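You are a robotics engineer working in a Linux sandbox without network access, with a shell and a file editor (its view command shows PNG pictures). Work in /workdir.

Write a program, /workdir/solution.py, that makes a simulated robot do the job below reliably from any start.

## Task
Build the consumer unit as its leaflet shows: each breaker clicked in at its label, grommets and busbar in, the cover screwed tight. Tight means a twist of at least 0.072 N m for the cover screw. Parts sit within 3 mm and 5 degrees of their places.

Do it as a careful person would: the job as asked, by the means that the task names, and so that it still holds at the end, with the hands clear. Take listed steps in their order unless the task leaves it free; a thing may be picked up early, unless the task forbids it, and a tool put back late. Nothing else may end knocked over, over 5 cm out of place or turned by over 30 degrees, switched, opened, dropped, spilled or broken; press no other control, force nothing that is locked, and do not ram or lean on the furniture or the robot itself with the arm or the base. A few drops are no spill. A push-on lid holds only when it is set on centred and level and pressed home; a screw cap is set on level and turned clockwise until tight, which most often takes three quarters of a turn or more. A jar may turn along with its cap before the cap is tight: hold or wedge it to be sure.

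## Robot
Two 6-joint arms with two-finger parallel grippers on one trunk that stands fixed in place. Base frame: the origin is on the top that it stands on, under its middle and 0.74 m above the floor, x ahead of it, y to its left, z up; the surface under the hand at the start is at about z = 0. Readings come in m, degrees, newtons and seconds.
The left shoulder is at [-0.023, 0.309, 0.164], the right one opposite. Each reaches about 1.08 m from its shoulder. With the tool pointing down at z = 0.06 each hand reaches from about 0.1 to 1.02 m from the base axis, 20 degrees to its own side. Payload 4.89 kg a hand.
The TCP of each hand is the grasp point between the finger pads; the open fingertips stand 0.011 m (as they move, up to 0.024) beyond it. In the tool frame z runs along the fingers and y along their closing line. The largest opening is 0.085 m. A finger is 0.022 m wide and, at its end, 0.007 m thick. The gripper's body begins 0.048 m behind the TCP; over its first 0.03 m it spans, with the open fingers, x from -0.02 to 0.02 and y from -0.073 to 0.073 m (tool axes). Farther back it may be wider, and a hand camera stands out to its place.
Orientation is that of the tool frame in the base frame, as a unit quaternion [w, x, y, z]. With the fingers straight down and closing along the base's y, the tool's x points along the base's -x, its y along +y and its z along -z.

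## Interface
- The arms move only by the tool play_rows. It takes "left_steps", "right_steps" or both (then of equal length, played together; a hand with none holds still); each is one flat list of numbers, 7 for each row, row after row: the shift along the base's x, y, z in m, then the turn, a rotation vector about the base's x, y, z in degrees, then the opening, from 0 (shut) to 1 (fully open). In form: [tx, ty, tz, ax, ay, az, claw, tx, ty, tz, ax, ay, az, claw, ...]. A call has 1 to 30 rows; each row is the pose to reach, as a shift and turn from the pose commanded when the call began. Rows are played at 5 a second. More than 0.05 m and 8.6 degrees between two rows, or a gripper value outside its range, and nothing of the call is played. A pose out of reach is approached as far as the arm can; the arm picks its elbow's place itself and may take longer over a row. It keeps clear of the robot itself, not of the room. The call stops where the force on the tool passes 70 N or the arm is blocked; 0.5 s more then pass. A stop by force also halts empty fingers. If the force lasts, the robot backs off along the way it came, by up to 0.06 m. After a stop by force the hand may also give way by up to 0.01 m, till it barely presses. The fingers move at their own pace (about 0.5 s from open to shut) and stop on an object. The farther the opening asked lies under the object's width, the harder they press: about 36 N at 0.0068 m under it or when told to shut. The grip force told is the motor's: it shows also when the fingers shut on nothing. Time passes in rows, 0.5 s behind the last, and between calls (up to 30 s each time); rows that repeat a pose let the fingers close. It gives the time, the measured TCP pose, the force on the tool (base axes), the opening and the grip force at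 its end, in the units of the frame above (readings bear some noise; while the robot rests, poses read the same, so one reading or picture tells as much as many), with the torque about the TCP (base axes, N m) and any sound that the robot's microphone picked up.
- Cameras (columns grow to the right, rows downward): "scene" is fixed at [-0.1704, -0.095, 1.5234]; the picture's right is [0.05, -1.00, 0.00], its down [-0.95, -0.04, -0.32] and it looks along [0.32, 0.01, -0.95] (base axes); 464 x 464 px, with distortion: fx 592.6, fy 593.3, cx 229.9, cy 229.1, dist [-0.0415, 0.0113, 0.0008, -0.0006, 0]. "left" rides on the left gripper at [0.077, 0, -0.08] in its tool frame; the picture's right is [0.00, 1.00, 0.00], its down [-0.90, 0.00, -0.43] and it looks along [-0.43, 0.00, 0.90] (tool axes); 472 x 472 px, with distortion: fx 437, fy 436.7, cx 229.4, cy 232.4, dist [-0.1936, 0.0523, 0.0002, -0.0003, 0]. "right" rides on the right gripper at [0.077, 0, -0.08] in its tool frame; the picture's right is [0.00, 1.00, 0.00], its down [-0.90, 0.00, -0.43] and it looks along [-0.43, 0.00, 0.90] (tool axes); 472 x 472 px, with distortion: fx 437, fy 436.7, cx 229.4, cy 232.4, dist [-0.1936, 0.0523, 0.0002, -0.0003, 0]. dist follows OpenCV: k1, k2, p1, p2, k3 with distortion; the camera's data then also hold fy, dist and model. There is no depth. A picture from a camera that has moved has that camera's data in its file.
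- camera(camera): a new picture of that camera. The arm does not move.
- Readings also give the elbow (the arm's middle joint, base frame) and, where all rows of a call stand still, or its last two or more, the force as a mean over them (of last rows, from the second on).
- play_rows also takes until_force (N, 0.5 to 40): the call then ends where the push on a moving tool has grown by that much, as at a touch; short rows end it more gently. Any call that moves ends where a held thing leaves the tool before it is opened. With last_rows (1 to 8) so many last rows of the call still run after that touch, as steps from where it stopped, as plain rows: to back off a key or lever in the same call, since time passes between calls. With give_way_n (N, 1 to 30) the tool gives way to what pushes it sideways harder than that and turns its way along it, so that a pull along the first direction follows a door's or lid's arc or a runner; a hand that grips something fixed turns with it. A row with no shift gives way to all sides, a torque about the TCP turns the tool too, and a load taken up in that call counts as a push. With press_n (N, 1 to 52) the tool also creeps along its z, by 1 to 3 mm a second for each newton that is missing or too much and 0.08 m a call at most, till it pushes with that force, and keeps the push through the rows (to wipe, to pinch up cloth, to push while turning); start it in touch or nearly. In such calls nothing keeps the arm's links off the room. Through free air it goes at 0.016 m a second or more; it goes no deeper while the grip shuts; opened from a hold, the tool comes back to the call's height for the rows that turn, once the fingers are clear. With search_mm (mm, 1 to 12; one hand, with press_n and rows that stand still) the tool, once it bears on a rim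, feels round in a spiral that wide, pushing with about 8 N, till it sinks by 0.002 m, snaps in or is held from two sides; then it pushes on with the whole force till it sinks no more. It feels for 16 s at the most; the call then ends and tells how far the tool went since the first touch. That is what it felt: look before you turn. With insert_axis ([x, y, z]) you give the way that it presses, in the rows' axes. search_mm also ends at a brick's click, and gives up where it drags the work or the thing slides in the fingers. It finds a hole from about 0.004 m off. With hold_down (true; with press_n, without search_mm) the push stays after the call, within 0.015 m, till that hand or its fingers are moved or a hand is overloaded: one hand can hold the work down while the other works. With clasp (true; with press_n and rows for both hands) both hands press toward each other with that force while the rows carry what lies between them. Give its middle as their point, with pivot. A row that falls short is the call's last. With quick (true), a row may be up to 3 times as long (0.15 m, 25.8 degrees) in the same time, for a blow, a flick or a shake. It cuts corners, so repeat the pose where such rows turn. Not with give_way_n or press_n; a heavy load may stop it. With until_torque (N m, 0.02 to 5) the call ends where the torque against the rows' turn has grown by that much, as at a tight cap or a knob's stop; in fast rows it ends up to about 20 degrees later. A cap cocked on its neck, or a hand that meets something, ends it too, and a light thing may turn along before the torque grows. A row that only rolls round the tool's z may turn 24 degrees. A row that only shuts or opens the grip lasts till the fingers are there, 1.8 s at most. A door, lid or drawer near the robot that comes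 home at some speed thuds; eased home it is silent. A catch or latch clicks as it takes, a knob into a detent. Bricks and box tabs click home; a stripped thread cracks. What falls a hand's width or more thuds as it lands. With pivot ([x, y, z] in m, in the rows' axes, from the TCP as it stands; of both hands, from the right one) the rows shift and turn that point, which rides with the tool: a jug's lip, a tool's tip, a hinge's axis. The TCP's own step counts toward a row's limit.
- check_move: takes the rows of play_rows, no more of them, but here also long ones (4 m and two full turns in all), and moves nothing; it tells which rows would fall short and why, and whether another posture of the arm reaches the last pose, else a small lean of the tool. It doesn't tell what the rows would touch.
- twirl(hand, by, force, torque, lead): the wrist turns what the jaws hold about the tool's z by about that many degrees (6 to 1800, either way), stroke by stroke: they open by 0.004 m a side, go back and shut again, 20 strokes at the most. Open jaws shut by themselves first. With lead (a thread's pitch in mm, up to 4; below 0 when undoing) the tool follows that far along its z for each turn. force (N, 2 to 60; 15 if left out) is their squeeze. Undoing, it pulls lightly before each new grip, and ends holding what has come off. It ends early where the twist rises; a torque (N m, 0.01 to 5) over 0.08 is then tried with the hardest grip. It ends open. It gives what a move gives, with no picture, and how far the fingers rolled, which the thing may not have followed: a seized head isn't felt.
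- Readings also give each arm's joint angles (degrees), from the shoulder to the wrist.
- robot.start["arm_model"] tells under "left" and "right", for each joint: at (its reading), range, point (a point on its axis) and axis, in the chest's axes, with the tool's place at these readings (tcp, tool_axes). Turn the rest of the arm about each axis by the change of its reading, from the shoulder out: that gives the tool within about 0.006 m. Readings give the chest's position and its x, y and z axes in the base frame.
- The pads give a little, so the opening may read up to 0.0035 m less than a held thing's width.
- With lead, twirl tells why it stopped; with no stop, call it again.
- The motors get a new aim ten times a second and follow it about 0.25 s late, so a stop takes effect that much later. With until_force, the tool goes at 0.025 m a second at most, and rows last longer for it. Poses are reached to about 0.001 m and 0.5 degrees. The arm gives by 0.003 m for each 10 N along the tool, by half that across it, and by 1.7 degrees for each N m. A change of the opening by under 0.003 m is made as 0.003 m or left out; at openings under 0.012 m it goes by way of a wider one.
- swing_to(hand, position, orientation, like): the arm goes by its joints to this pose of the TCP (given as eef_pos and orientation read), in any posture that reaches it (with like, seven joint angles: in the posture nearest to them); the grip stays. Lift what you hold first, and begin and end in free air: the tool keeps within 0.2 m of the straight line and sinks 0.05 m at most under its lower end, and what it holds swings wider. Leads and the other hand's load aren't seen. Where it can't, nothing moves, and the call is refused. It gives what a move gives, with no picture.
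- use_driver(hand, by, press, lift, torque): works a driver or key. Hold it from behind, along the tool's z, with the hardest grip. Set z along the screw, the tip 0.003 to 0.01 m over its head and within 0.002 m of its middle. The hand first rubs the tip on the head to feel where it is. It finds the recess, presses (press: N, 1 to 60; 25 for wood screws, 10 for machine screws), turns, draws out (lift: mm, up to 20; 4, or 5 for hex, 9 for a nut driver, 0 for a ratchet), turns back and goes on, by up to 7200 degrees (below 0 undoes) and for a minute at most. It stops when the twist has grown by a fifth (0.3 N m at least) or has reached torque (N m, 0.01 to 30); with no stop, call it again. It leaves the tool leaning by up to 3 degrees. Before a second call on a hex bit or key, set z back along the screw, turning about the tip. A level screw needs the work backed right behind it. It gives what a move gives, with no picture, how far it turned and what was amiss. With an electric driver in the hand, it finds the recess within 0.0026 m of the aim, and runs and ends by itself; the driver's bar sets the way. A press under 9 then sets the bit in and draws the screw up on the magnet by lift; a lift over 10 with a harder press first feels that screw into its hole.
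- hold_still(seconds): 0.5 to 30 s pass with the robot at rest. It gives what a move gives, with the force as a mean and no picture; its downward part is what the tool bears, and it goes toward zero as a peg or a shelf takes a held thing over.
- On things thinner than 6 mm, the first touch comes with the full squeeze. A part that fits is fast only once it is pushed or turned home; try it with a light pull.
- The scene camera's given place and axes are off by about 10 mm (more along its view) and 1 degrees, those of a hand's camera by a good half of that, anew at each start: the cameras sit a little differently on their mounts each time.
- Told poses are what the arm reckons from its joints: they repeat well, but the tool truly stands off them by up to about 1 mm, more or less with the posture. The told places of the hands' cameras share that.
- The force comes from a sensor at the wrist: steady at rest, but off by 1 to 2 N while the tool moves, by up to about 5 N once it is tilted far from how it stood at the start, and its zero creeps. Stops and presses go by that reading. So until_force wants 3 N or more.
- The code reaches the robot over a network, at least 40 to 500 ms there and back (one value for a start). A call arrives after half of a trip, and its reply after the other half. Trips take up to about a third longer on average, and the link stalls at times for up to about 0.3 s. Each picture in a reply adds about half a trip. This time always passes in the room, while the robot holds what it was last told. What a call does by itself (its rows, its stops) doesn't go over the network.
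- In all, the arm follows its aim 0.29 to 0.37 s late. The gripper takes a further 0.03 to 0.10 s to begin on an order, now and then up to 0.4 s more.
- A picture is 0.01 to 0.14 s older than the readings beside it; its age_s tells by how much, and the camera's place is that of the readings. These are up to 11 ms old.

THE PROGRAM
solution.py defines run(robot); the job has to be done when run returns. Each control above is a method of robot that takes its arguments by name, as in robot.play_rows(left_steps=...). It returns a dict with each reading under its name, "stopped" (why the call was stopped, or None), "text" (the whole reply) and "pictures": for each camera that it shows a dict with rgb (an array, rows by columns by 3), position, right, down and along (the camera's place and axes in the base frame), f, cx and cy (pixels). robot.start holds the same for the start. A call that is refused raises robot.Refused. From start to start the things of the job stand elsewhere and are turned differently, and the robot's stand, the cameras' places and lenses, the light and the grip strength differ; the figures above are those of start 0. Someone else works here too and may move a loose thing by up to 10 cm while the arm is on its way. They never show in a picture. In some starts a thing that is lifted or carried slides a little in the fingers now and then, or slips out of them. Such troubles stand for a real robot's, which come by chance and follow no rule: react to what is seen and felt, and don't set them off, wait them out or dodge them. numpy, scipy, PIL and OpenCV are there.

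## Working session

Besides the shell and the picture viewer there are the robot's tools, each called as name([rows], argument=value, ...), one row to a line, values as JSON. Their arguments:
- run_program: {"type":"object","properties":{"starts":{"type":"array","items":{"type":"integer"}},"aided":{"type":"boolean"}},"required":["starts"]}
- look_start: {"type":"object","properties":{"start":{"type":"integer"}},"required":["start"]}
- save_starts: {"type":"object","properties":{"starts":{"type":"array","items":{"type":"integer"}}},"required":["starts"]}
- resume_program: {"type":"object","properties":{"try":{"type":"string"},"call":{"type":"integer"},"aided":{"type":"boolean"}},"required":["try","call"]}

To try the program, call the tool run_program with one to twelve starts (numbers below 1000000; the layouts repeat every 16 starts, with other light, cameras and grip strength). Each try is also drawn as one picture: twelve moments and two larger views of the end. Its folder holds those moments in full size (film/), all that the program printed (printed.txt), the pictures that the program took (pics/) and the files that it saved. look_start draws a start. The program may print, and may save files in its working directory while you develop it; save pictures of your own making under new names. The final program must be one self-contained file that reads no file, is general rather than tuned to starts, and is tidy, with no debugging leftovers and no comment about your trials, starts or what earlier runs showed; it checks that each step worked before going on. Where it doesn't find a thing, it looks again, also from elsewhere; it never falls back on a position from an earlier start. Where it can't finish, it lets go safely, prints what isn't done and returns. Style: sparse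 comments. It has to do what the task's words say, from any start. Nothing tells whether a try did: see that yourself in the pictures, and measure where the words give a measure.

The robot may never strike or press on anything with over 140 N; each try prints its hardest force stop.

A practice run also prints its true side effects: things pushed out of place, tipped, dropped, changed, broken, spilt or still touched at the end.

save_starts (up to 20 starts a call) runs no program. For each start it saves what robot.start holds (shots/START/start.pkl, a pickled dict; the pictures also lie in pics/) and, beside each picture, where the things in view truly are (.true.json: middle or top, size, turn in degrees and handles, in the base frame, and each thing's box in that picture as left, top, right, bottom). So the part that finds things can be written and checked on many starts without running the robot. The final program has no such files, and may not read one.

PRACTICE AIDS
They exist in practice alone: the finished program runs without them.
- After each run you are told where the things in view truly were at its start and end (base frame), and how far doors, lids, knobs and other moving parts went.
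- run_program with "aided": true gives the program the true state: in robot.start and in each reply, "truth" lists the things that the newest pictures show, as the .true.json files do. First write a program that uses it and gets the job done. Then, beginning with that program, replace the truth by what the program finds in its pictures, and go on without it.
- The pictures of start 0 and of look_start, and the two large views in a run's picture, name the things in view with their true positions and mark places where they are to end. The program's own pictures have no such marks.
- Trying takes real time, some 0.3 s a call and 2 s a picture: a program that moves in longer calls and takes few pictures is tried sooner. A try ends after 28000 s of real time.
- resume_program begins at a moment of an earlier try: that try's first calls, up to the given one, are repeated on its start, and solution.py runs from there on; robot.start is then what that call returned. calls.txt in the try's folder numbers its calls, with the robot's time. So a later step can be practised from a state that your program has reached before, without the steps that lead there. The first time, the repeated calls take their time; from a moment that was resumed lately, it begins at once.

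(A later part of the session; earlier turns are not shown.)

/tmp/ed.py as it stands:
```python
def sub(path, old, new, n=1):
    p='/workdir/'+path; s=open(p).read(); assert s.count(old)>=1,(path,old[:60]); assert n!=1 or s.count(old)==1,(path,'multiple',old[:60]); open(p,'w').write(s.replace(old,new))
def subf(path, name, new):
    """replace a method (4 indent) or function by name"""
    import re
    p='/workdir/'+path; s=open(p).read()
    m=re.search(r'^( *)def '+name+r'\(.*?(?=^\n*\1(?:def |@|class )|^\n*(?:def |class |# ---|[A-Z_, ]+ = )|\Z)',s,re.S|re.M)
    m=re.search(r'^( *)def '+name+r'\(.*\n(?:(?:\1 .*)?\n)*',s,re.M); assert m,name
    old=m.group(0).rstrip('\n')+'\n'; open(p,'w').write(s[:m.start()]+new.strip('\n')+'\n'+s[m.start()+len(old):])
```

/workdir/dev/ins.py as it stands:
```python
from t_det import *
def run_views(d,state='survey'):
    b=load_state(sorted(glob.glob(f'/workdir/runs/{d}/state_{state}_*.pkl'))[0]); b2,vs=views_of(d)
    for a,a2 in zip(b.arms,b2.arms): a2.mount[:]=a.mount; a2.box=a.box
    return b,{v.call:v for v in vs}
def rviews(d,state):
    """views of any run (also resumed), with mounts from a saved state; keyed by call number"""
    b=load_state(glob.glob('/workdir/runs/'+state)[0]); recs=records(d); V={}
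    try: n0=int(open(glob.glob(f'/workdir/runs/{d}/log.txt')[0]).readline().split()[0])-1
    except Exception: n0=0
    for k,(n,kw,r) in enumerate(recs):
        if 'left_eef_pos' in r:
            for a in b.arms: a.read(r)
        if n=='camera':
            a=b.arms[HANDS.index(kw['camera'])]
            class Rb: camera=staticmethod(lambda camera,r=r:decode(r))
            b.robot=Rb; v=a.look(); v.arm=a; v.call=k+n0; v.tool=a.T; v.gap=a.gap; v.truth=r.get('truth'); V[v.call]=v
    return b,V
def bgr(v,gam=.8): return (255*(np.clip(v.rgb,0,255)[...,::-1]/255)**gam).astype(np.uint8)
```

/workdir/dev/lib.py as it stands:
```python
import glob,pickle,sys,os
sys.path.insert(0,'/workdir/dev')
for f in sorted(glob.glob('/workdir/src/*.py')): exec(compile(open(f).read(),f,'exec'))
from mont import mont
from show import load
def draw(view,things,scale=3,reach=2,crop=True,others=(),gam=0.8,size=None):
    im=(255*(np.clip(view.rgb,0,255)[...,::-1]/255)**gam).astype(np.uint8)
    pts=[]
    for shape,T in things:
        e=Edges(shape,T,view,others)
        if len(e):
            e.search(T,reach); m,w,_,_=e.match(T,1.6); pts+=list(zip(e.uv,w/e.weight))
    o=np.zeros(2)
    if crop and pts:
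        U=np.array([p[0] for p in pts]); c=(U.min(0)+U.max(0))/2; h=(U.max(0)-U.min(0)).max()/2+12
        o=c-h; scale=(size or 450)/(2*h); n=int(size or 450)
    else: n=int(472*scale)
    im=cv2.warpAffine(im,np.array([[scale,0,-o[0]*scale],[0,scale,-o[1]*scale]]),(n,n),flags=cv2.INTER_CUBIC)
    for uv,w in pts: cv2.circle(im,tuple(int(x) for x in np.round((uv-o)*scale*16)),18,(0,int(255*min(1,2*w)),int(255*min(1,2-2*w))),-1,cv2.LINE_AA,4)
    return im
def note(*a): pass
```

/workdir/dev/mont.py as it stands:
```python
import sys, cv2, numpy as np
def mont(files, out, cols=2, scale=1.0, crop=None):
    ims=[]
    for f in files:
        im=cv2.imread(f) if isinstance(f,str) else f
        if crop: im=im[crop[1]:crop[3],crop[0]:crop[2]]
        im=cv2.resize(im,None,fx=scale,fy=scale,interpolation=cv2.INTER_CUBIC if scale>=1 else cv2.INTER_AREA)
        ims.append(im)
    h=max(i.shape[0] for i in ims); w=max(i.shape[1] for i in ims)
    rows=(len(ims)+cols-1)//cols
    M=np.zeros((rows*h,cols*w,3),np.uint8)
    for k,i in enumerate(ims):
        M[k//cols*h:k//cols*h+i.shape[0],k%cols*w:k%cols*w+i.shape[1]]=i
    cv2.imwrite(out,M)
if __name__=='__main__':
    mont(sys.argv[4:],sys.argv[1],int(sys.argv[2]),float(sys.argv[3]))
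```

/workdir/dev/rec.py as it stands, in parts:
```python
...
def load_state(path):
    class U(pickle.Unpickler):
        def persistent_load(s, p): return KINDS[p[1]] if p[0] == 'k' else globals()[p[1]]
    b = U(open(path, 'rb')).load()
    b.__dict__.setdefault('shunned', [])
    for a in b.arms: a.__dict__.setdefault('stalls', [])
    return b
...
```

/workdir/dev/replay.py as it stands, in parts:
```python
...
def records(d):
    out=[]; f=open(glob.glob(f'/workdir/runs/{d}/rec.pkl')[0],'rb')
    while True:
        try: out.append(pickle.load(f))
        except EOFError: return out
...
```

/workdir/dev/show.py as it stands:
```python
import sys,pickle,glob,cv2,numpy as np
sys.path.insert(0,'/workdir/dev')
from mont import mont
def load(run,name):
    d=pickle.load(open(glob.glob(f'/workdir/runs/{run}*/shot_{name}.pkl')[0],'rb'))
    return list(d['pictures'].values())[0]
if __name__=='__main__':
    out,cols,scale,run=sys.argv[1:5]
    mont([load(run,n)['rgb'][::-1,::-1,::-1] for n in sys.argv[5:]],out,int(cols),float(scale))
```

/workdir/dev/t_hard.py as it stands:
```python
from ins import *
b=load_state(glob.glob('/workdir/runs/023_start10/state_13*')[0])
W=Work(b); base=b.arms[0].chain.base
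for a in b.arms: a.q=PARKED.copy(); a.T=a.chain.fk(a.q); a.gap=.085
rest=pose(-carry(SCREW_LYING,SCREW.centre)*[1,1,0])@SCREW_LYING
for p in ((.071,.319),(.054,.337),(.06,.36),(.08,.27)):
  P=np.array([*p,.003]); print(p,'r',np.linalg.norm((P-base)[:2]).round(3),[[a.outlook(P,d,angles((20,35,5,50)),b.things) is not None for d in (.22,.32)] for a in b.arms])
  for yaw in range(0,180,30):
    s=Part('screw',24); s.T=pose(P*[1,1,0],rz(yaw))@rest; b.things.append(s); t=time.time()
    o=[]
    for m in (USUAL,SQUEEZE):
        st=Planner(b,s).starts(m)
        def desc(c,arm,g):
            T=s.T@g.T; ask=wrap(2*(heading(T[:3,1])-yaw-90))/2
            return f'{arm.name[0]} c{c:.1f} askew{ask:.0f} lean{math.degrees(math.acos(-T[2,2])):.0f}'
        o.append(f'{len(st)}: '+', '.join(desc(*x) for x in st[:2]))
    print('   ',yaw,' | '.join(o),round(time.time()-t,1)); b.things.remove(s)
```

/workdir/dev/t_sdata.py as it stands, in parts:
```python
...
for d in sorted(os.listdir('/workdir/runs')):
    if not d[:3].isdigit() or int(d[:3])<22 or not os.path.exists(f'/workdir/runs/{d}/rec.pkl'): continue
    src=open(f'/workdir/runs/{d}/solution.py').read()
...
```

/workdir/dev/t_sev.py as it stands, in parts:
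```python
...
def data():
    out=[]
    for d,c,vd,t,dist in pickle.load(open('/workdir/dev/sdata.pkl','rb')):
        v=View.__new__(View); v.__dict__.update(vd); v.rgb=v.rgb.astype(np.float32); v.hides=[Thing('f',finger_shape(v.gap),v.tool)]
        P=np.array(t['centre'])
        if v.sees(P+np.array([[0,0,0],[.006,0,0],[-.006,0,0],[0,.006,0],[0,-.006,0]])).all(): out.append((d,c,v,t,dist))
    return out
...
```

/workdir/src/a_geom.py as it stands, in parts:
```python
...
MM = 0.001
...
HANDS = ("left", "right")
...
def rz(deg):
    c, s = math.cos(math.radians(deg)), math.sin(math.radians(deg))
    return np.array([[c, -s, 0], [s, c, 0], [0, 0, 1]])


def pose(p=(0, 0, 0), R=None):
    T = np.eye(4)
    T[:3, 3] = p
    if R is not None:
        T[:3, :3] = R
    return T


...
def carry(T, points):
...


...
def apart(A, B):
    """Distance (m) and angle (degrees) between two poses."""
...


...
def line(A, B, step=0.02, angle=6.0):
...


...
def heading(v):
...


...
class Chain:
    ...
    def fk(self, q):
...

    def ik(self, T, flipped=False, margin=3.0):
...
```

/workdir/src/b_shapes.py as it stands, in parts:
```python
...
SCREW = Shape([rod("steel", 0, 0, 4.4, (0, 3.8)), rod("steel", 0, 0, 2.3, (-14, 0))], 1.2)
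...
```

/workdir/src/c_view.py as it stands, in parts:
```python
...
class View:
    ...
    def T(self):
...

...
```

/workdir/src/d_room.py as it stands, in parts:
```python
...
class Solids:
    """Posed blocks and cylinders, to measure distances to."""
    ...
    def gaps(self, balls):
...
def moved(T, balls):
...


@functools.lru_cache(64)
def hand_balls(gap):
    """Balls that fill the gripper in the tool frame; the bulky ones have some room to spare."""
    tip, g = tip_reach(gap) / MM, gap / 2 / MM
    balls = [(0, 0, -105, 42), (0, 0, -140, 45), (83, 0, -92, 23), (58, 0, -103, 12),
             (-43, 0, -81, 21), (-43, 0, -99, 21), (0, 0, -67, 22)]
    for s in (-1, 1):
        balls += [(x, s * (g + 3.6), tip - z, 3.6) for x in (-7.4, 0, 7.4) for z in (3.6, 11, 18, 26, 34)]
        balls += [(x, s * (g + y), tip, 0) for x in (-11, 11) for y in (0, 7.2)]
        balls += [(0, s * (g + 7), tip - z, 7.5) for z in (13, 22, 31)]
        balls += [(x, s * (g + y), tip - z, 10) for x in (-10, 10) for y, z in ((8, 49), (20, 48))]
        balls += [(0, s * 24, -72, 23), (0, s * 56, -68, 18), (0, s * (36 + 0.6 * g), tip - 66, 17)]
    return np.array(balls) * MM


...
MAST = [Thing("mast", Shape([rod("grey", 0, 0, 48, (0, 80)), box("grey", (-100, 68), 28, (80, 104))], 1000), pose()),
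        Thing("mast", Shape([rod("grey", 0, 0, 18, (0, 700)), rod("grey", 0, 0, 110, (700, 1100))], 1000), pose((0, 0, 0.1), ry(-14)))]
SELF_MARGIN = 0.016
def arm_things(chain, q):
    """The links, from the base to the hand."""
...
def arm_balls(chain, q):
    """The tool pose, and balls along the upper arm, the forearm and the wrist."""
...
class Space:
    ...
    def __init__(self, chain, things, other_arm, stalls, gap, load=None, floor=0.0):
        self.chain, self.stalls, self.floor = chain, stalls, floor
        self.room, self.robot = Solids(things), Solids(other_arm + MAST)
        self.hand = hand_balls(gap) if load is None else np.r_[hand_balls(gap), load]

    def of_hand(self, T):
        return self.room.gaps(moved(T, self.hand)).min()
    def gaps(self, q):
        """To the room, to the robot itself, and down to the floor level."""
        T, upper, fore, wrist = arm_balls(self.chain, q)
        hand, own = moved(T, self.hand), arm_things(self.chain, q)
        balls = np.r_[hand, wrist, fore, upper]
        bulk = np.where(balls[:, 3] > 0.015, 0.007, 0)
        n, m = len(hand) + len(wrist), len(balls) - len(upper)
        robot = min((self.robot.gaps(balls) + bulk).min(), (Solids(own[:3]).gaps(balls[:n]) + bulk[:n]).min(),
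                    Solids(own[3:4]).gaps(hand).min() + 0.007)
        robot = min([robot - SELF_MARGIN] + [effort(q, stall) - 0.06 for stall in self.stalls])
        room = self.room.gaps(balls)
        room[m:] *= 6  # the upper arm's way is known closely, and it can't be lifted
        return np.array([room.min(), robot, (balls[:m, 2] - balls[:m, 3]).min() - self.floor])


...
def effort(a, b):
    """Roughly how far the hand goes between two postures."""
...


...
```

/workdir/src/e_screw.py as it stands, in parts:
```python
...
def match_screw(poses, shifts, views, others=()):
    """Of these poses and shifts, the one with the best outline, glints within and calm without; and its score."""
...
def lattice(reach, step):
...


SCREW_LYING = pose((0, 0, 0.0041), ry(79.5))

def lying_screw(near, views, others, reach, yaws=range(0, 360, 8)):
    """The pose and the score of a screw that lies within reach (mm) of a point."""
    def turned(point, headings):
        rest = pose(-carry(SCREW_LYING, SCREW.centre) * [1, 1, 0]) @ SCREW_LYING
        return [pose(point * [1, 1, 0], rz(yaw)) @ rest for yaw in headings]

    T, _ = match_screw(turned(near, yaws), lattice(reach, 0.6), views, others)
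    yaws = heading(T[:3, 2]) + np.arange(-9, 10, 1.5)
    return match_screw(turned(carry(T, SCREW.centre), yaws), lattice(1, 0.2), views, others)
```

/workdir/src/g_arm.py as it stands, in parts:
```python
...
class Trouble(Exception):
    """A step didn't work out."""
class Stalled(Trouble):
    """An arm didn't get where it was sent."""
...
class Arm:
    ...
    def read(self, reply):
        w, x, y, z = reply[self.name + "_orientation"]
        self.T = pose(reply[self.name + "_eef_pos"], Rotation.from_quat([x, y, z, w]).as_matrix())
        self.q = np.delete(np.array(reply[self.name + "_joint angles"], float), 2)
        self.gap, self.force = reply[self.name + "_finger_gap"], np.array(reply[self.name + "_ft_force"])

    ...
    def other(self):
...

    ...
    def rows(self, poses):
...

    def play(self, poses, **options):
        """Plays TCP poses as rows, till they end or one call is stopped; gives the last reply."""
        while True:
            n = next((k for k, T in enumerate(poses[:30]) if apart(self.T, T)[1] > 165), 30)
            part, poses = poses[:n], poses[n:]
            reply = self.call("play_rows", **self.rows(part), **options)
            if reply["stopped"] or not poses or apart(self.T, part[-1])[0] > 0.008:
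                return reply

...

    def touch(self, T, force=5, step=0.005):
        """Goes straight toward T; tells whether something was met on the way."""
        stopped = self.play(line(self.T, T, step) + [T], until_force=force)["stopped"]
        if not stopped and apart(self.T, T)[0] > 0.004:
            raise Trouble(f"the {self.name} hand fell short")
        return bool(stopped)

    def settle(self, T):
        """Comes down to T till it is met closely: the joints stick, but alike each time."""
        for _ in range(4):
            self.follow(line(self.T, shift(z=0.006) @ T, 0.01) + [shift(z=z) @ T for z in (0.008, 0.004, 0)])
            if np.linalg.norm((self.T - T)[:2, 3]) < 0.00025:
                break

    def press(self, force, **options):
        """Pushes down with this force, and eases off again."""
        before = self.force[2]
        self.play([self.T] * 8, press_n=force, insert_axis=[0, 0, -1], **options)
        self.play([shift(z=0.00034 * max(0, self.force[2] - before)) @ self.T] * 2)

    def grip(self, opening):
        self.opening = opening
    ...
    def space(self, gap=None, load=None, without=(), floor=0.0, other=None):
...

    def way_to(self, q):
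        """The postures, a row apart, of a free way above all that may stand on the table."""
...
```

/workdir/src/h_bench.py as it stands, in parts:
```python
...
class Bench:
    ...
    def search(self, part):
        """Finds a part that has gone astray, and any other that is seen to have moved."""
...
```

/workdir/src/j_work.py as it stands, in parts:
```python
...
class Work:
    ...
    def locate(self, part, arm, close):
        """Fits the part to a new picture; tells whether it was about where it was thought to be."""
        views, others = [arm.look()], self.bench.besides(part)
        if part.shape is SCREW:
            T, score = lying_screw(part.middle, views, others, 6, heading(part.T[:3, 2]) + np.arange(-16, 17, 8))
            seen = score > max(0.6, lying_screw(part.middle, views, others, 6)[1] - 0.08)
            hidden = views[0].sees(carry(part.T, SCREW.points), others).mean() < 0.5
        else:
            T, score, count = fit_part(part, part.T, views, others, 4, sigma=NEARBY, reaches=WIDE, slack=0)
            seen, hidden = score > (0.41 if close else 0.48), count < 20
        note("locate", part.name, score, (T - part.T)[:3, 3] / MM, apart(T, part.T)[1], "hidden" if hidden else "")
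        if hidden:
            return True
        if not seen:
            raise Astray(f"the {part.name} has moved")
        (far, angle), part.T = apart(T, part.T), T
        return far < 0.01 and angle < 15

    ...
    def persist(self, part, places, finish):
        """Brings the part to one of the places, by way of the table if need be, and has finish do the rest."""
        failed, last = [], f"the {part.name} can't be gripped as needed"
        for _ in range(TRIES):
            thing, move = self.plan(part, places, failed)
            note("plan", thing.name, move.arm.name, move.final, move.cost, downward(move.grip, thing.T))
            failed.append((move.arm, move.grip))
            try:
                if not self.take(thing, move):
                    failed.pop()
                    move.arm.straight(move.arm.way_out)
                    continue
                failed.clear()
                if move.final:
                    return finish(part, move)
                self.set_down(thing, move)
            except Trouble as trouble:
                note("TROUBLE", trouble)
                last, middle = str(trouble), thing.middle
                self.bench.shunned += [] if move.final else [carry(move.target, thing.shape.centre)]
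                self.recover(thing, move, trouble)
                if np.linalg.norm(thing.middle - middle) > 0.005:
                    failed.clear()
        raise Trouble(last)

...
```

View /workdir/v/a.png

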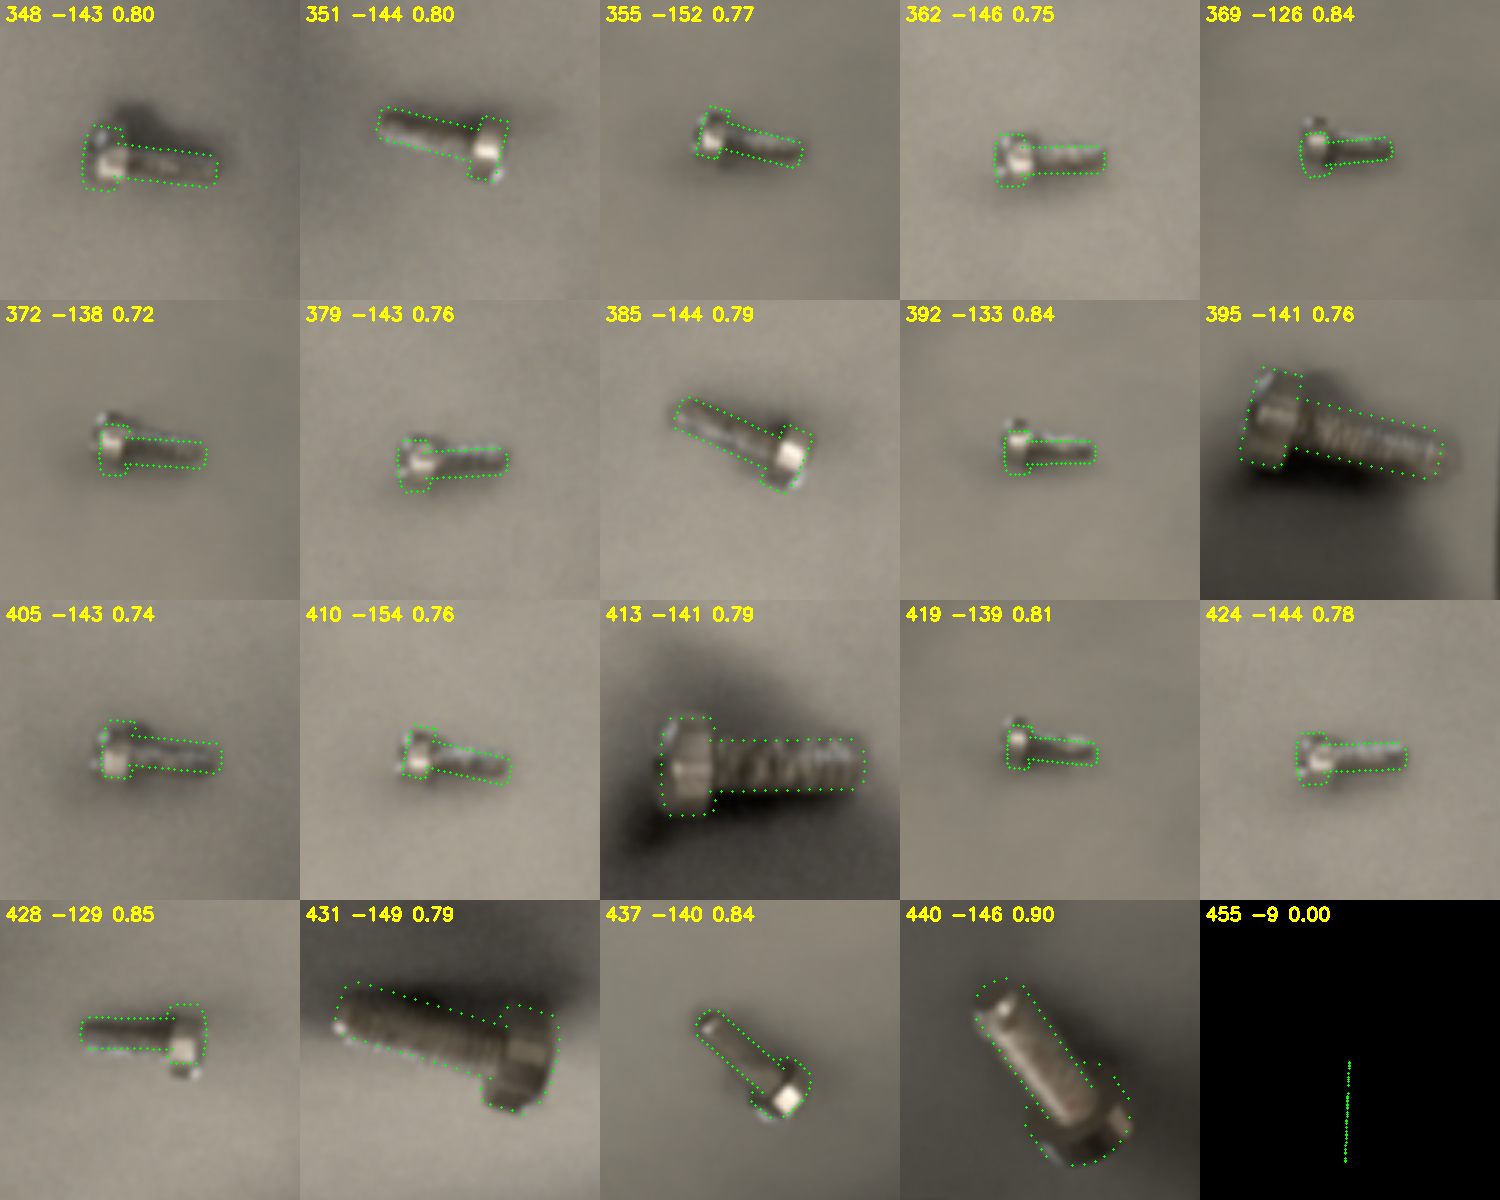

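```bash
cd /workdir/dev; export OMP_NUM_THREADS=1 OPENBLAS_NUM_THREADS=1; cat > /tmp/t.py <<'EOF'
import sys; sys.path.insert(0,'/workdir/dev')
from ins import *
R=records('027_start0')
b=load_state(glob.glob('/workdir/runs/022_start0/state_13*')[0])
for c in (357,364,374,401,414):
    n,kw,r=R[c-344]; h=[k for k in kw if k.endswith('_steps')][0][:-6]; rows=np.reshape(kw[h+'_steps'],(-1,7))
    p=next(x[2] for x in R[c-345::-1] if h+'_eef_pos' in x[2])
    print(c,h,kw.keys(),'want',(np.array(p[h+'_eef_pos'])+rows[-1,:3]).round(4),'got',r[h+'_eef_pos'],'from',p[h+'_eef_pos'],rows[-1,3:].round(1),r['stopped'],r[h+'_joint angles'])
    if c==357: print(r['text'])
    a=b.arms[HANDS.index(h)]; a.read(r); print('   gaps',a.space().gaps(a.q).round(4), 'z',a.T[:3,2].round(2))
EOF
python3 /tmp/t.py
```

```text
357 left dict_keys(['left_steps', 'until_force']) want [0.186  0.4506 0.035 ] got [0.1929, 0.4371, 0.0482] from [0.2017, 0.4203, 0.0633] [-0.1 -0.1  0.1  0.3] None [3.6, -10.1, 0.0, 156.5, 114.8, 131.1, -46.9]
clock: 858.0
left_eef_pos: [0.1929, 0.4371, 0.0482]
left_orientation: [-0.362, 0.471, 0.774, 0.22]
left_ft_force: [-0.8, 0.2, 0.8]
left_moment: [-0.02, -0.12, -0.09]
left_finger_gap: 0.0265
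left_gripper_force: 0.1
left_joint angles: [3.6, -10.1, 0.0, 156.5, 114.8, 131.1, -46.9]
left_elbow: [-0.015, 0.4181, 0.5819]
left hand out of reach, approached as far as the arm can: row 6 (row 6: the arm would meet the robot's body; short by 0.006 m and 0.0 degrees)
right_eef_pos: [-0.1057, -0.2487, 0.5845]
right_orientation: [0.002, 0.765, -0.644, 0.001]
right_ft_force: [0.1, -0.4, 0.7]
right_moment: [0.07, 0.02, -0.01]
right_finger_gap: 0.0849
right_gripper_force: 0.1
right_joint angles: [99.7, -24.9, 0.0, 69.8, 44.6, 89.9, -0.1]
right_elbow: [0.0831, -0.5968, 0.55]
left joints allow a turn about the tool's z of: [120.0, -220.0]
chest position: [0.0001, -0.0, 0.164]
chest axes: [[1.0, 0.0, 0.0], [0.0, 1.0, 0.0], [0.0, 0.0, 1.0]]
   gaps [0.0203 0.0066 0.0242] z [-0.35  0.68 -0.64]
364 right dict_keys(['right_steps', 'until_force']) want [0.1907 0.4495 0.035 ] got [0.1925, 0.4471, 0.0386] from [0.2101, 0.4213, 0.0626] [-0.1 -0.4 -0.   0.3] None [61.3, 56.3, 0.0, 73.5, 157.3, 46.5, 126.8]
   gaps [0.0133 0.009  0.0153] z [-0.44  0.62 -0.64]
374 left dict_keys(['left_steps', 'until_force']) want [0.1875 0.4494 0.035 ] got [0.1937, 0.4381, 0.0463] from [0.2029, 0.4193, 0.0633] [0.2 0.1 0.3 0.3] None [3.4, -10.1, 0.0, 157.1, 116.4, 131.3, -48.1]
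   gaps [0.0183 0.0066 0.0222] z [-0.34  0.68 -0.65]
401 left dict_keys(['left_steps', 'until_force']) want [0.184  0.459  0.0183] got [0.1873, 0.4564, 0.0244] from [0.1873, 0.4564, 0.0244] [ 0.   0.1 -1.4  0.3] None [-2.2, 6.9, 0.0, 152.7, 113.1, 133.2, -32.9]
   gaps [0.0024 0.0088 0.0029] z [-0.55  0.66 -0.5 ]
414 right dict_keys(['right_steps', 'until_force']) want [0.1856 0.4599 0.026 ] got [0.1933, 0.4465, 0.037] from [0.1933, 0.4466, 0.037] [ 0.1 -0.3  2.8  0.3] None [61.1, 56.5, 0.0, 73.6, 157.6, 46.1, 127.3]
   gaps [0.0115 0.0106 0.0136] z [-0.45  0.63 -0.64]
```

```bash
cd /workdir/dev; export OMP_NUM_THREADS=1 OPENBLAS_NUM_THREADS=1; cat > t_stall.py <<'EOF'
from ins import *
import re
b=load_state(glob.glob('/workdir/runs/022_start0/state_13*')[0])
def pairs(a,q,oq):
    T,upper,fore,wrist=arm_balls(a.chain,q); hand=moved(T,hand_balls(.02)); own=arm_things(a.chain,q); oth=arm_things(a.other.chain,oq)
    N='foot housing upper fore elbow wristtube knuckle gripper'.split(); out=[]
    for gn,g in (('hand',hand),('wrist',wrist),('fore',fore),('upper',upper)):
        T_=[('o.'+n,t) for n,t in zip(N,oth)]+[('mastfoot',MAST[0]),('mast',MAST[1])]
        if gn in('hand','wrist'): T_+=[(n,t) for n,t in zip(N[:3],own)]
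        if gn=='hand': T_+=[('fore',own[3])]
        for n,t in T_:
            d=Solids([t]).gaps(g)+np.where(g[:,3]>.015,.007,0)-SELF_MARGIN; out.append((round(d.min()/MM),gn,int(d.argmin()),n))
    return sorted(out)[:3]
for d in sorted(os.listdir('/workdir/runs')):
    if not os.path.exists(f'/workdir/runs/{d}/rec.pkl') or int(d[:3])<(int(sys.argv[1]) if sys.argv[1:] else 0): continue
    for k,(n,kw,r) in enumerate(records(d)):
        m=re.search(r'(left|right) hand out of reach.*',r.get('text',''))
        if m and n=='play_rows':
            for a in b.arms: a.read(r)
            a=b.arms[HANDS.index(m[1])]; print(d,k,m[1],a.q.round().astype(int).tolist(),m[0].split('can:')[1][:90],pairs(a,a.q,a.other.q))
EOF
python3 t_stall.py
```

```text
022_start8 329 left [32, -46, 148, 97, 98, 121]  row 3 (row 3: the arm would meet the robot's body; short by 0.003 m and 2.0 degrees) [(27, 'hand', 63, 'housing'), (50, 'hand', 63, 'upper'), (67, 'hand', 4, 'foot')]
023_start10 352 left [37, -2, 150, 99, 104, -12]  row 1 (row 1: the arm would meet the robot's body; short by 0.008 m and 0.0 degrees) [(3, 'hand', 46, 'foot'), (6, 'hand', 2, 'housing'), (32, 'hand', 2, 'upper')]
023_start10 353 left [37, -2, 150, 99, 104, -12]  row 1 (row 1: the arm would meet the robot's body; short by 0.008 m and 0.0 degrees) [(3, 'hand', 46, 'foot'), (6, 'hand', 2, 'housing'), (32, 'hand', 2, 'upper')]
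023_start10 354 left [37, -2, 150, 99, 104, -12]  row 1 (row 1: the arm would meet the robot's body; short by 0.008 m and 0.0 degrees) [(3, 'hand', 46, 'foot'), (6, 'hand', 2, 'housing'), (32, 'hand', 2, 'upper')]
023_start10 355 left [37, -2, 150, 99, 104, -12]  row 1 (row 1: the arm would meet the robot's body; short by 0.008 m and 0.0 degrees) [(3, 'hand', 46, 'foot'), (6, 'hand', 2, 'housing'), (32, 'hand', 2, 'upper')]
023_start10 378 left [44, -3, 150, 99, 104, -12]  row 1 (row 1: the arm would meet the robot's body; short by 0.004 m and 0.0 degrees) [(0, 'hand', 46, 'foot'), (7, 'hand', 2, 'housing'), (34, 'hand', 2, 'upper')]
023_start10 379 left [44, -3, 150, 99, 104, -12]  row 1 (row 1: the arm would meet the robot's body; short by 0.004 m and 0.0 degrees) [(0, 'hand', 46, 'foot'), (7, 'hand', 2, 'housing'), (34, 'hand', 2, 'upper')]
023_start10 380 left [44, -3, 150, 99, 104, -12]  row 1 (row 1: the arm would meet the robot's body; short by 0.004 m and 0.0 degrees) [(0, 'hand', 46, 'foot'), (7, 'hand', 2, 'housing'), (34, 'hand', 2, 'upper')]
023_start10 381 left [44, -3, 150, 99, 104, -12]  row 1 (row 1: the arm would meet the robot's body; short by 0.004 m and 0.0 degrees) [(0, 'hand', 46, 'foot'), (7, 'hand', 2, 'housing'), (34, 'hand', 2, 'upper')]
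023_start5 357 left [84, -4, 54, 49, 90, -12]  row 19 (row 19: the arm would meet the robot's body; short by 0.031 m and 0.0 degrees) [(-27, 'wrist', 11, 'mast'), (15, 'hand', 1, 'mast'), (91, 'hand', 2, 'fore')]
023_start5 358 left [84, -4, 53, 49, 90, -12]  row 1 (row 1: the arm would meet the robot's body; short by 0.036 m and 0.0 degrees) [(-27, 'wrist', 11, 'mast'), (15, 'hand', 1, 'mast'), (91, 'hand', 2, 'fore')]
023_start5 359 left [84, -4, 53, 49, 90, -12]  row 1 (row 1: the arm would meet the robot's body; short by 0.036 m and 1.0 degrees) [(-27, 'wrist', 11, 'mast'), (15, 'hand', 1, 'mast'), (91, 'hand', 2, 'fore')]
023_start5 360 left [84, -4, 53, 49, 90, -12]  row 1 (row 1: the arm would meet the robot's body; short by 0.036 m and 1.0 degrees) [(-27, 'wrist', 11, 'mast'), (15, 'hand', 1, 'mast'), (91, 'hand', 2, 'fore')]
023_start5 397 left [18, -47, 147, 96, 98, 113]  row 3 (row 3: the arm would meet the robot's body; short by 0.004 m and 2.0 degrees) [(29, 'hand', 63, 'housing'), (48, 'hand', 63, 'upper'), (72, 'hand', 4, 'foot')]
023_start9 216 right [25, -50, 152, 102, 90, 100]  row 6 (row 6: the arm would meet the robot's body; short by 0.007 m and 0.0 degrees) [(12, 'hand', 34, 'housing'), (45, 'hand', 34, 'upper'), (55, 'wrist', 5, 'upper')]
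023_start9 222 right [25, -51, 150, 99, 90, -81]  row 2 (row 2: the arm would meet the robot's body; short by 0.005 m and 0.0 degrees) [(16, 'hand', 63, 'housing'), (42, 'hand', 63, 'upper'), (59, 'hand', 2, 'foot')]
026_start10 14 left [66, -2, 150, 103, 114, -22]  row 1 (row 1: the arm would meet the robot's body; short by 0.005 m and 0.0 degrees) [(1, 'hand', 17, 'foot'), (30, 'hand', 2, 'housing'), (46, 'wrist', 9, 'mast')]
026_start10 15 left [66, -1, 150, 103, 114, -22]  row 1 (row 1: the arm would meet the robot's body; short by 0.005 m and 0.0 degrees) [(1, 'hand', 17, 'foot'), (31, 'hand', 2, 'housing'), (45, 'wrist', 9, 'mast')]
026_start10 16 left [66, -1, 150, 103, 114, -22]  row 1 (row 1: the arm would meet the robot's body; short by 0.005 m and 0.0 degrees) [(1, 'hand', 17, 'foot'), (31, 'hand', 2, 'housing'), (45, 'wrist', 9, 'mast')]
026_start10 17 left [66, -1, 150, 103, 114, -22]  row 1 (row 1: the arm would meet the robot's body; short by 0.005 m and 0.0 degrees) [(1, 'hand', 17, 'foot'), (31, 'hand', 2, 'housing'), (45, 'wrist', 9, 'mast')]
027_start0 13 left [4, -10, 156, 115, 131, -47]  row 6 (row 6: the arm would meet the robot's body; short by 0.006 m and 0.0 degrees) [(9, 'hand', 32, 'foot'), (26, 'wrist', 1, 'foot'), (27, 'wrist', 5, 'upper')]
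027_start0 20 right [61, 56, 74, 157, 46, 127]  row 9 (row 9: the arm would meet the robot's body; short by 0.004 m and 0.0 degrees) [(12, 'hand', 32, 'o.foot'), (57, 'upper', 15, 'mast'), (97, 'wrist', 12, 'o.foot')]
027_start0 30 left [3, -10, 157, 116, 131, -48]  row 7 (row 7: the arm would meet the robot's body; short by 0.007 m and 0.0 degrees) [(9, 'hand', 32, 'foot'), (22, 'wrist', 1, 'foot'), (23, 'wrist', 5, 'upper')]
027_start0 37 right [62, 54, 79, 167, 51, 137]  row 7 (row 7: the arm would meet the robot's body; short by 0.006 m and 0.0 degrees) [(11, 'hand', 32, 'o.foot'), (55, 'upper', 15, 'mast'), (96, 'wrist', 12, 'o.foot')]
027_start0 43 right [70, 61, 41, 107, 76, -70]  row 5 (row 5: the arm would meet the robot's body; short by 0.005 m and 0.0 degrees) [(-1, 'upper', 15, 'mast'), (2, 'hand', 59, 'o.foot'), (38, 'wrist', 12, 'o.foot')]
027_start0 53 left [-2, 7, 153, 113, 133, -33]  row 1 (row 1: the arm would meet the robot's body; short by 0.008 m and 1.0 degrees) [(11, 'hand', 32, 'foot'), (29, 'hand', 2, 'fore'), (50, 'wrist', 5, 'upper')]
027_start0 54 left [-2, 7, 153, 113, 133, -33]  row 1 (row 1: the arm would meet the robot's body; short by 0.008 m and 1.0 degrees) [(11, 'hand', 32, 'foot'), (29, 'hand', 2, 'fore'), (50, 'wrist', 5, 'upper')]
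027_start0 55 left [-2, 7, 153, 113, 133, -33]  row 1 (row 1: the arm would meet the robot's body; short by 0.008 m and 1.0 degrees) [(11, 'hand', 32, 'foot'), (29, 'hand', 2, 'fore'), (50, 'wrist', 5, 'upper')]
027_start0 56 left [-2, 7, 153, 113, 133, -33]  row 1 (row 1: the arm would meet the robot's body; short by 0.008 m and 1.0 degrees) [(11, 'hand', 32, 'foot'), (29, 'hand', 2, 'fore'), (50, 'wrist', 5, 'upper')]
027_start0 57 left [-2, 7, 153, 113, 133, -33]  row 4 (row 4: the arm would meet the robot's body; short by 0.003 m and 1.0 degrees) [(11, 'hand', 32, 'foot'), (29, 'hand', 2, 'fore'), (50, 'wrist', 5, 'upper')]
027_start0 63 right [63, 54, 70, 145, 56, 125]  row 7 (row 7: the arm would meet the robot's body; short by 0.006 m and 0.0 degrees) [(11, 'hand', 32, 'o.foot'), (45, 'upper', 15, 'mast'), (86, 'wrist', 12, 'o.foot')]
027_start0 68 right [61, 56, 74, 158, 46, 127]  row 9 (row 9: the arm would meet the robot's body; short by 0.003 m and 0.0 degrees) [(12, 'hand', 32, 'o.foot'), (57, 'upper', 15, 'mast'), (97, 'wrist', 12, 'o.foot')]
027_start0 70 right [61, 56, 74, 158, 46, 127]  row 1 (row 1: the arm would meet the robot's body; short by 0.005 m and 1.0 degrees) [(13, 'hand', 32, 'o.foot'), (58, 'upper', 15, 'mast'), (99, 'wrist', 12, 'o.foot')]
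```

```bash
cd /workdir/dev; export OMP_NUM_THREADS=1 OPENBLAS_NUM_THREADS=1; python3 - <<'EOF'
s=open('t_stall.py').read()
s=s.replace("def pairs(a,q,oq):","def pairs(a,q,oq,gap):").replace("hand_balls(.02)","hand_balls(gap)")
s=s.replace("m[0].split('can:')[1][:90],pairs(a,a.q,a.other.q))","round(a.gap,3),pairs(a,a.q,a.other.q,a.gap)[:2],pairs(a,a.q,a.other.q,.085)[:1])")
open('t_stall.py','w').write(s)
EOF
python3 t_stall.py | awk '{k=$1 $3 $4 $5 $6 $7 $8 $9; if(!(k in s)) print; s[k]=1}'; python3 - <<'EOF'
import sys; sys.path.insert(0,'/workdir/dev')
from lib import *
B=hand_balls(.02)/MM
for k in (17,32,34,46,59,63): print(k,B[k].round(1))
EOF
```

```text
022_start8 329 left [32, -46, 148, 97, 98, 121] 0.085 [(10, 'hand', 59, 'housing'), (47, 'hand', 59, 'upper')] [(10, 'hand', 59, 'housing')]
023_start10 352 left [37, -2, 150, 99, 104, -12] 0.027 [(2, 'hand', 47, 'foot'), (6, 'hand', 2, 'housing')] [(-2, 'hand', 54, 'foot')]
023_start10 378 left [44, -3, 150, 99, 104, -12] 0.027 [(-1, 'hand', 46, 'foot'), (7, 'hand', 2, 'housing')] [(-2, 'hand', 53, 'foot')]
023_start5 357 left [84, -4, 54, 49, 90, -12] 0.062 [(-27, 'wrist', 11, 'mast'), (15, 'hand', 30, 'mast')] [(-27, 'wrist', 11, 'mast')]
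023_start5 358 left [84, -4, 53, 49, 90, -12] 0.062 [(-27, 'wrist', 11, 'mast'), (15, 'hand', 1, 'mast')] [(-27, 'wrist', 11, 'mast')]
023_start5 397 left [18, -47, 147, 96, 98, 113] 0.085 [(10, 'hand', 59, 'housing'), (42, 'hand', 59, 'upper')] [(10, 'hand', 59, 'housing')]
023_start9 216 right [25, -50, 152, 102, 90, 100] 0.062 [(12, 'hand', 34, 'housing'), (45, 'hand', 34, 'upper')] [(5, 'hand', 30, 'housing')]
023_start9 222 right [25, -51, 150, 99, 90, -81] 0.062 [(14, 'hand', 64, 'housing'), (42, 'hand', 63, 'upper')] [(4, 'hand', 61, 'housing')]
026_start10 14 left [66, -2, 150, 103, 114, -22] 0.026 [(1, 'hand', 17, 'foot'), (30, 'hand', 2, 'housing')] [(4, 'hand', 24, 'foot')]
026_start10 15 left [66, -1, 150, 103, 114, -22] 0.026 [(1, 'hand', 17, 'foot'), (31, 'hand', 2, 'housing')] [(4, 'hand', 24, 'foot')]
027_start0 13 left [4, -10, 156, 115, 131, -47] 0.026 [(7, 'hand', 32, 'foot'), (26, 'wrist', 1, 'foot')] [(-11, 'hand', 25, 'foot')]
027_start0 20 right [61, 56, 74, 157, 46, 127] 0.026 [(9, 'hand', 32, 'o.foot'), (57, 'upper', 15, 'mast')] [(-9, 'hand', 25, 'o.foot')]
027_start0 30 left [3, -10, 157, 116, 131, -48] 0.026 [(7, 'hand', 32, 'foot'), (22, 'wrist', 1, 'foot')] [(-10, 'hand', 32, 'foot')]
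027_start0 37 right [62, 54, 79, 167, 51, 137] 0.026 [(9, 'hand', 32, 'o.foot'), (55, 'upper', 15, 'mast')] [(-8, 'hand', 25, 'o.foot')]
027_start0 43 right [70, 61, 41, 107, 76, -70] 0.026 [(-1, 'upper', 15, 'mast'), (0, 'hand', 59, 'o.foot')] [(-14, 'hand', 59, 'o.foot')]
027_start0 53 left [-2, 7, 153, 113, 133, -33] 0.026 [(9, 'hand', 32, 'foot'), (29, 'hand', 2, 'fore')] [(-7, 'hand', 25, 'foot')]
027_start0 63 right [63, 54, 70, 145, 56, 125] 0.026 [(8, 'hand', 32, 'o.foot'), (45, 'upper', 15, 'mast')] [(-9, 'hand', 32, 'o.foot')]
027_start0 68 right [61, 56, 74, 158, 46, 127] 0.026 [(9, 'hand', 32, 'o.foot'), (57, 'upper', 15, 'mast')] [(-9, 'hand', 25, 'o.foot')]
17 [  7.4 -13.6  20.9   3.6]
32 [ 10.  -30.  -23.5  10. ]
34 [  0. -56. -68.  18.]
46 [ 7.4 13.6 20.9  3.6]
59 [-10.   30.  -23.5  10. ]
63 [  0.  56. -68.  18.]
```

```bash
cd /workdir; export OMP_NUM_THREADS=1 OPENBLAS_NUM_THREADS=1; cat > /tmp/f5.py <<'EOF'
exec(open('/tmp/ed.py').read())
sub('src/d_room.py','''        bulk = np.where(balls[:, 3] > 0.015, 0.007, 0)
''','''        bulk = np.where(balls[:, 3] > 0.015, 0.007, 0)
        bulk[:len(hand)] -= 0.011 * self.knuckles
''')
sub('src/d_room.py','''        self.hand = hand_balls(gap) if load is None else np.r_[hand_balls(gap), load]
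''','''        self.hand = hand_balls(gap) if load is None else np.r_[hand_balls(gap), load]
        self.knuckles = (np.abs(self.hand[:, 1]) > gap / 2 + 0.012) & (self.hand[:, 3] > 0.009)
''')
sub('src/d_room.py','effort(q, stall) - 0.06 for','effort(q, stall) - 0.04 for')
subf('src/g_arm.py','follow','''    def arrive(self, poses, within):
        """Checks that the last of the poses is reached; else notes the posture ahead as one to shun."""
        misses = np.array([apart(self.T, T) for T in poses]) / [within, 3]
        if misses[-1].max() > 1:
            ahead = self.chain.ik(poses[min(misses.sum(1).argmin() + 1, len(poses) - 1)], margin=0)
            note("STALL", self.q, ahead if ahead is not None else "")
            self.stalls += [] if ahead is None else [ahead]
            raise Stalled(f"the {self.name} hand fell short")

    def follow(self, poses):
        if stopped := self.play(poses + poses[-1:])["stopped"]:
            raise Trouble(stopped)
        self.arrive(poses, 0.008)
''')
subf('src/g_arm.py','touch','''    def touch(self, T, force=5, step=0.005):
        """Goes straight toward T; tells whether something was met on the way."""
        poses = line(self.T, T, step)
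        met = bool(self.play(poses + [T], until_force=force)["stopped"])
        if not met:
            self.arrive(poses, 0.004)
        return met
''')
sub('src/g_arm.py','''        for _ in range(4):
            way = self.way_to(q)
            try:
                return self.follow([self.chain.fk(posture) for posture in way])
            except Stalled:
                k = effort(way, self.q).argmin()
                note("STALL", self.q, way[k], q)
                self.stalls.append(way[min(k + 1, len(way) - 1)])
                self.play(line(self.T, self.chain.fk(way[max(k - 2, 0)])))
                if effort(q, self.stalls[-1]) < 0.06:
                    break
''','''        for _ in range(5):
            way = self.way_to(q)
            with contextlib.suppress(Stalled):
                return self.follow([self.chain.fk(posture) for posture in way])
            left = effort(self.q, q)
            self.play(line(self.T, self.chain.fk(way[max(effort(way, self.q).argmin() - 2, 0)])))
            if left < 0.05:
                break
''')
sub('src/e_screw.py','''    T, _ = match_screw(turned(near, yaws), lattice(reach, 0.6), views, others)
    yaws = heading(T[:3, 2]) + np.arange(-9, 10, 1.5)
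    return match_screw(turned(carry(T, SCREW.centre), yaws), lattice(1, 0.2), views, others)
''','''    T, _ = match_screw(turned(near, range(0, 360, 8) if yaw is None else [yaw]), lattice(reach, 0.6), views, others)
    yaws = heading(T[:3, 2]) + np.arange(-9, 10, 1.5) if yaw is None else [yaw]
    return match_screw(turned(carry(T, SCREW.centre), yaws), lattice(1, 0.2), views, others)
''')
sub('src/e_screw.py','reach, yaws=range(0, 360, 8)):','reach, yaw=None):')
sub('src/e_screw.py','''    def turned(point, headings):
        rest = pose(-carry(SCREW_LYING, SCREW.centre) * [1, 1, 0]) @ SCREW_LYING
        return [pose(point * [1, 1, 0], rz(yaw)) @ rest for yaw in headings]
''','''    def turned(point, headings):
        rest = pose(-carry(SCREW_LYING, SCREW.centre) * [1, 1, 0]) @ SCREW_LYING
        return [pose(point * [1, 1, 0], rz(a)) @ rest for a in headings]
''')
sub('src/j_work.py','''            T, score = lying_screw(part.middle, views, others, 6, heading(part.T[:3, 2]) + np.arange(-16, 17, 8))
            seen = score > max(0.6, lying_screw(part.middle, views, others, 6)[1] - 0.08)
''','''            T, score = lying_screw(part.middle, views, others, 5, heading(part.T[:3, 2]))
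            note("   free", lying_screw(part.middle, views, others, 5)[1])
            seen, T = score > max(0.58, lying_screw(part.middle, views, others, 5)[1] - 0.14), T if close else part.T
''')
sub('src/j_work.py','''        failed, last = [], f"the {part.name} can't be gripped as needed"
''','''        failed, last = [], f"the {part.name} can't be gripped as needed"
        for arm in self.bench.arms:
            arm.stalls.clear()
''')
EOF
python3 /tmp/f5.py; cd dev; sed -i 's/for p in ((.071,.319),(.054,.337),(.06,.36),(.08,.27)):/for p in ((.071,.319),(.176,.471),(.131,.235)):/' t_hard.py; python3 t_hard.py; python3 - <<'EOF'
import sys; sys.path.insert(0,'/workdir/dev')
from lib import *
for g in (.02,.085):
    B=hand_balls(g); print((B[(np.abs(B[:,1])>g/2+.012)&(B[:,3]>.009)]/MM).round(0).tolist())
EOF
```

```text
(0.071, 0.319) r 0.101 [[True, True], [True, True]]
    0 8: l c2.7 askew-60 lean60, l c2.8 askew-60 lean50 | 22: l c2.4 askew-45 lean60, l c2.6 askew-30 lean60 1.1
    30 8: l c2.5 askew60 lean50, l c2.7 askew60 lean40 | 20: l c2.5 askew60 lean50, l c2.7 askew60 lean40 1.1
    60 7: l c1.9 askew30 lean50, l c2.0 askew45 lean60 | 21: l c1.9 askew30 lean50, l c2.0 askew45 lean60 1.0
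    90 4: l c0.9 askew0 lean50, l c1.2 askew0 lean50 | 23: l c0.9 askew0 lean50, l c1.1 askew0 lean60 1.0
    120 4: l c1.3 askew-15 lean60, l c1.6 askew-15 lean60 | 25: l c1.0 askew0 lean60, l c1.3 askew0 lean60 1.1
    150 8: l c1.9 askew-30 lean60, l c2.0 askew-45 lean60 | 19: l c1.9 askew-30 lean60, l c1.9 askew-15 lean60 1.1
(0.176, 0.471) r 0.127 [[True, True], [True, True]]
    0 0:  | 2: l c2.9 askew-45 lean50, r c3.2 askew-45 lean50 0.7
    30 0:  | 4: r c2.9 askew-45 lean30, r c2.9 askew-45 lean30 0.7
    60 0:  | 4: r c3.9 askew-75 lean30, r c3.9 askew-75 lean30 0.7
    90 0:  | 4: l c3.0 askew45 lean50, r c3.2 askew45 lean50 0.7
    120 0:  | 8: l c1.7 askew15 lean60, l c2.0 askew15 lean60 0.8
    150 0:  | 6: l c1.7 askew-15 lean60, l c2.0 askew-15 lean60 0.7
(0.131, 0.235) r 0.198 [[True, True], [True, True]]
    0 249: r c0.2 askew0 lean0, l c0.4 askew0 lean40 | 260: r c0.2 askew0 lean0, l c0.4 askew0 lean40 3.4
    30 230: r c0.2 askew0 lean0, l c0.4 askew0 lean50 | 245: r c0.2 askew0 lean0, l c0.4 askew0 lean50 3.1
    60 217: r c0.2 askew0 lean0, l c0.4 askew0 lean30 | 228: r c0.2 askew0 lean0, l c0.4 askew0 lean30 2.9
    90 231: r c0.2 askew0 lean0, l c0.4 askew0 lean15 | 242: r c0.2 askew0 lean0, l c0.4 askew0 lean15 3.0
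    120 243: l c0.4 askew0 lean15, l c0.4 askew0 lean15 | 253: l c0.4 askew0 lean15, l c0.4 askew0 lean15 3.1
    150 244: r c0.2 askew0 lean0, l c0.4 askew0 lean30 | 255: r c0.2 askew0 lean0, l c0.4 askew0 lean30 3.2
[[-10.0, -30.0, -23.0, 10.0], [10.0, -30.0, -23.0, 10.0], [0.0, -24.0, -72.0, 23.0], [0.0, -56.0, -68.0, 18.0], [0.0, -42.0, -41.0, 17.0], [-10.0, 30.0, -23.0, 10.0], [10.0, 30.0, -23.0, 10.0], [0.0, 24.0, -72.0, 23.0], [0.0, 56.0, -68.0, 18.0], [0.0, 42.0, -41.0, 17.0]]
[[-10.0, -62.0, -37.0, 10.0], [10.0, -62.0, -37.0, 10.0], [0.0, -56.0, -68.0, 18.0], [0.0, -62.0, -55.0, 17.0], [-10.0, 62.0, -37.0, 10.0], [10.0, 62.0, -37.0, 10.0], [0.0, 56.0, -68.0, 18.0], [0.0, 62.0, -55.0, 17.0]]
```

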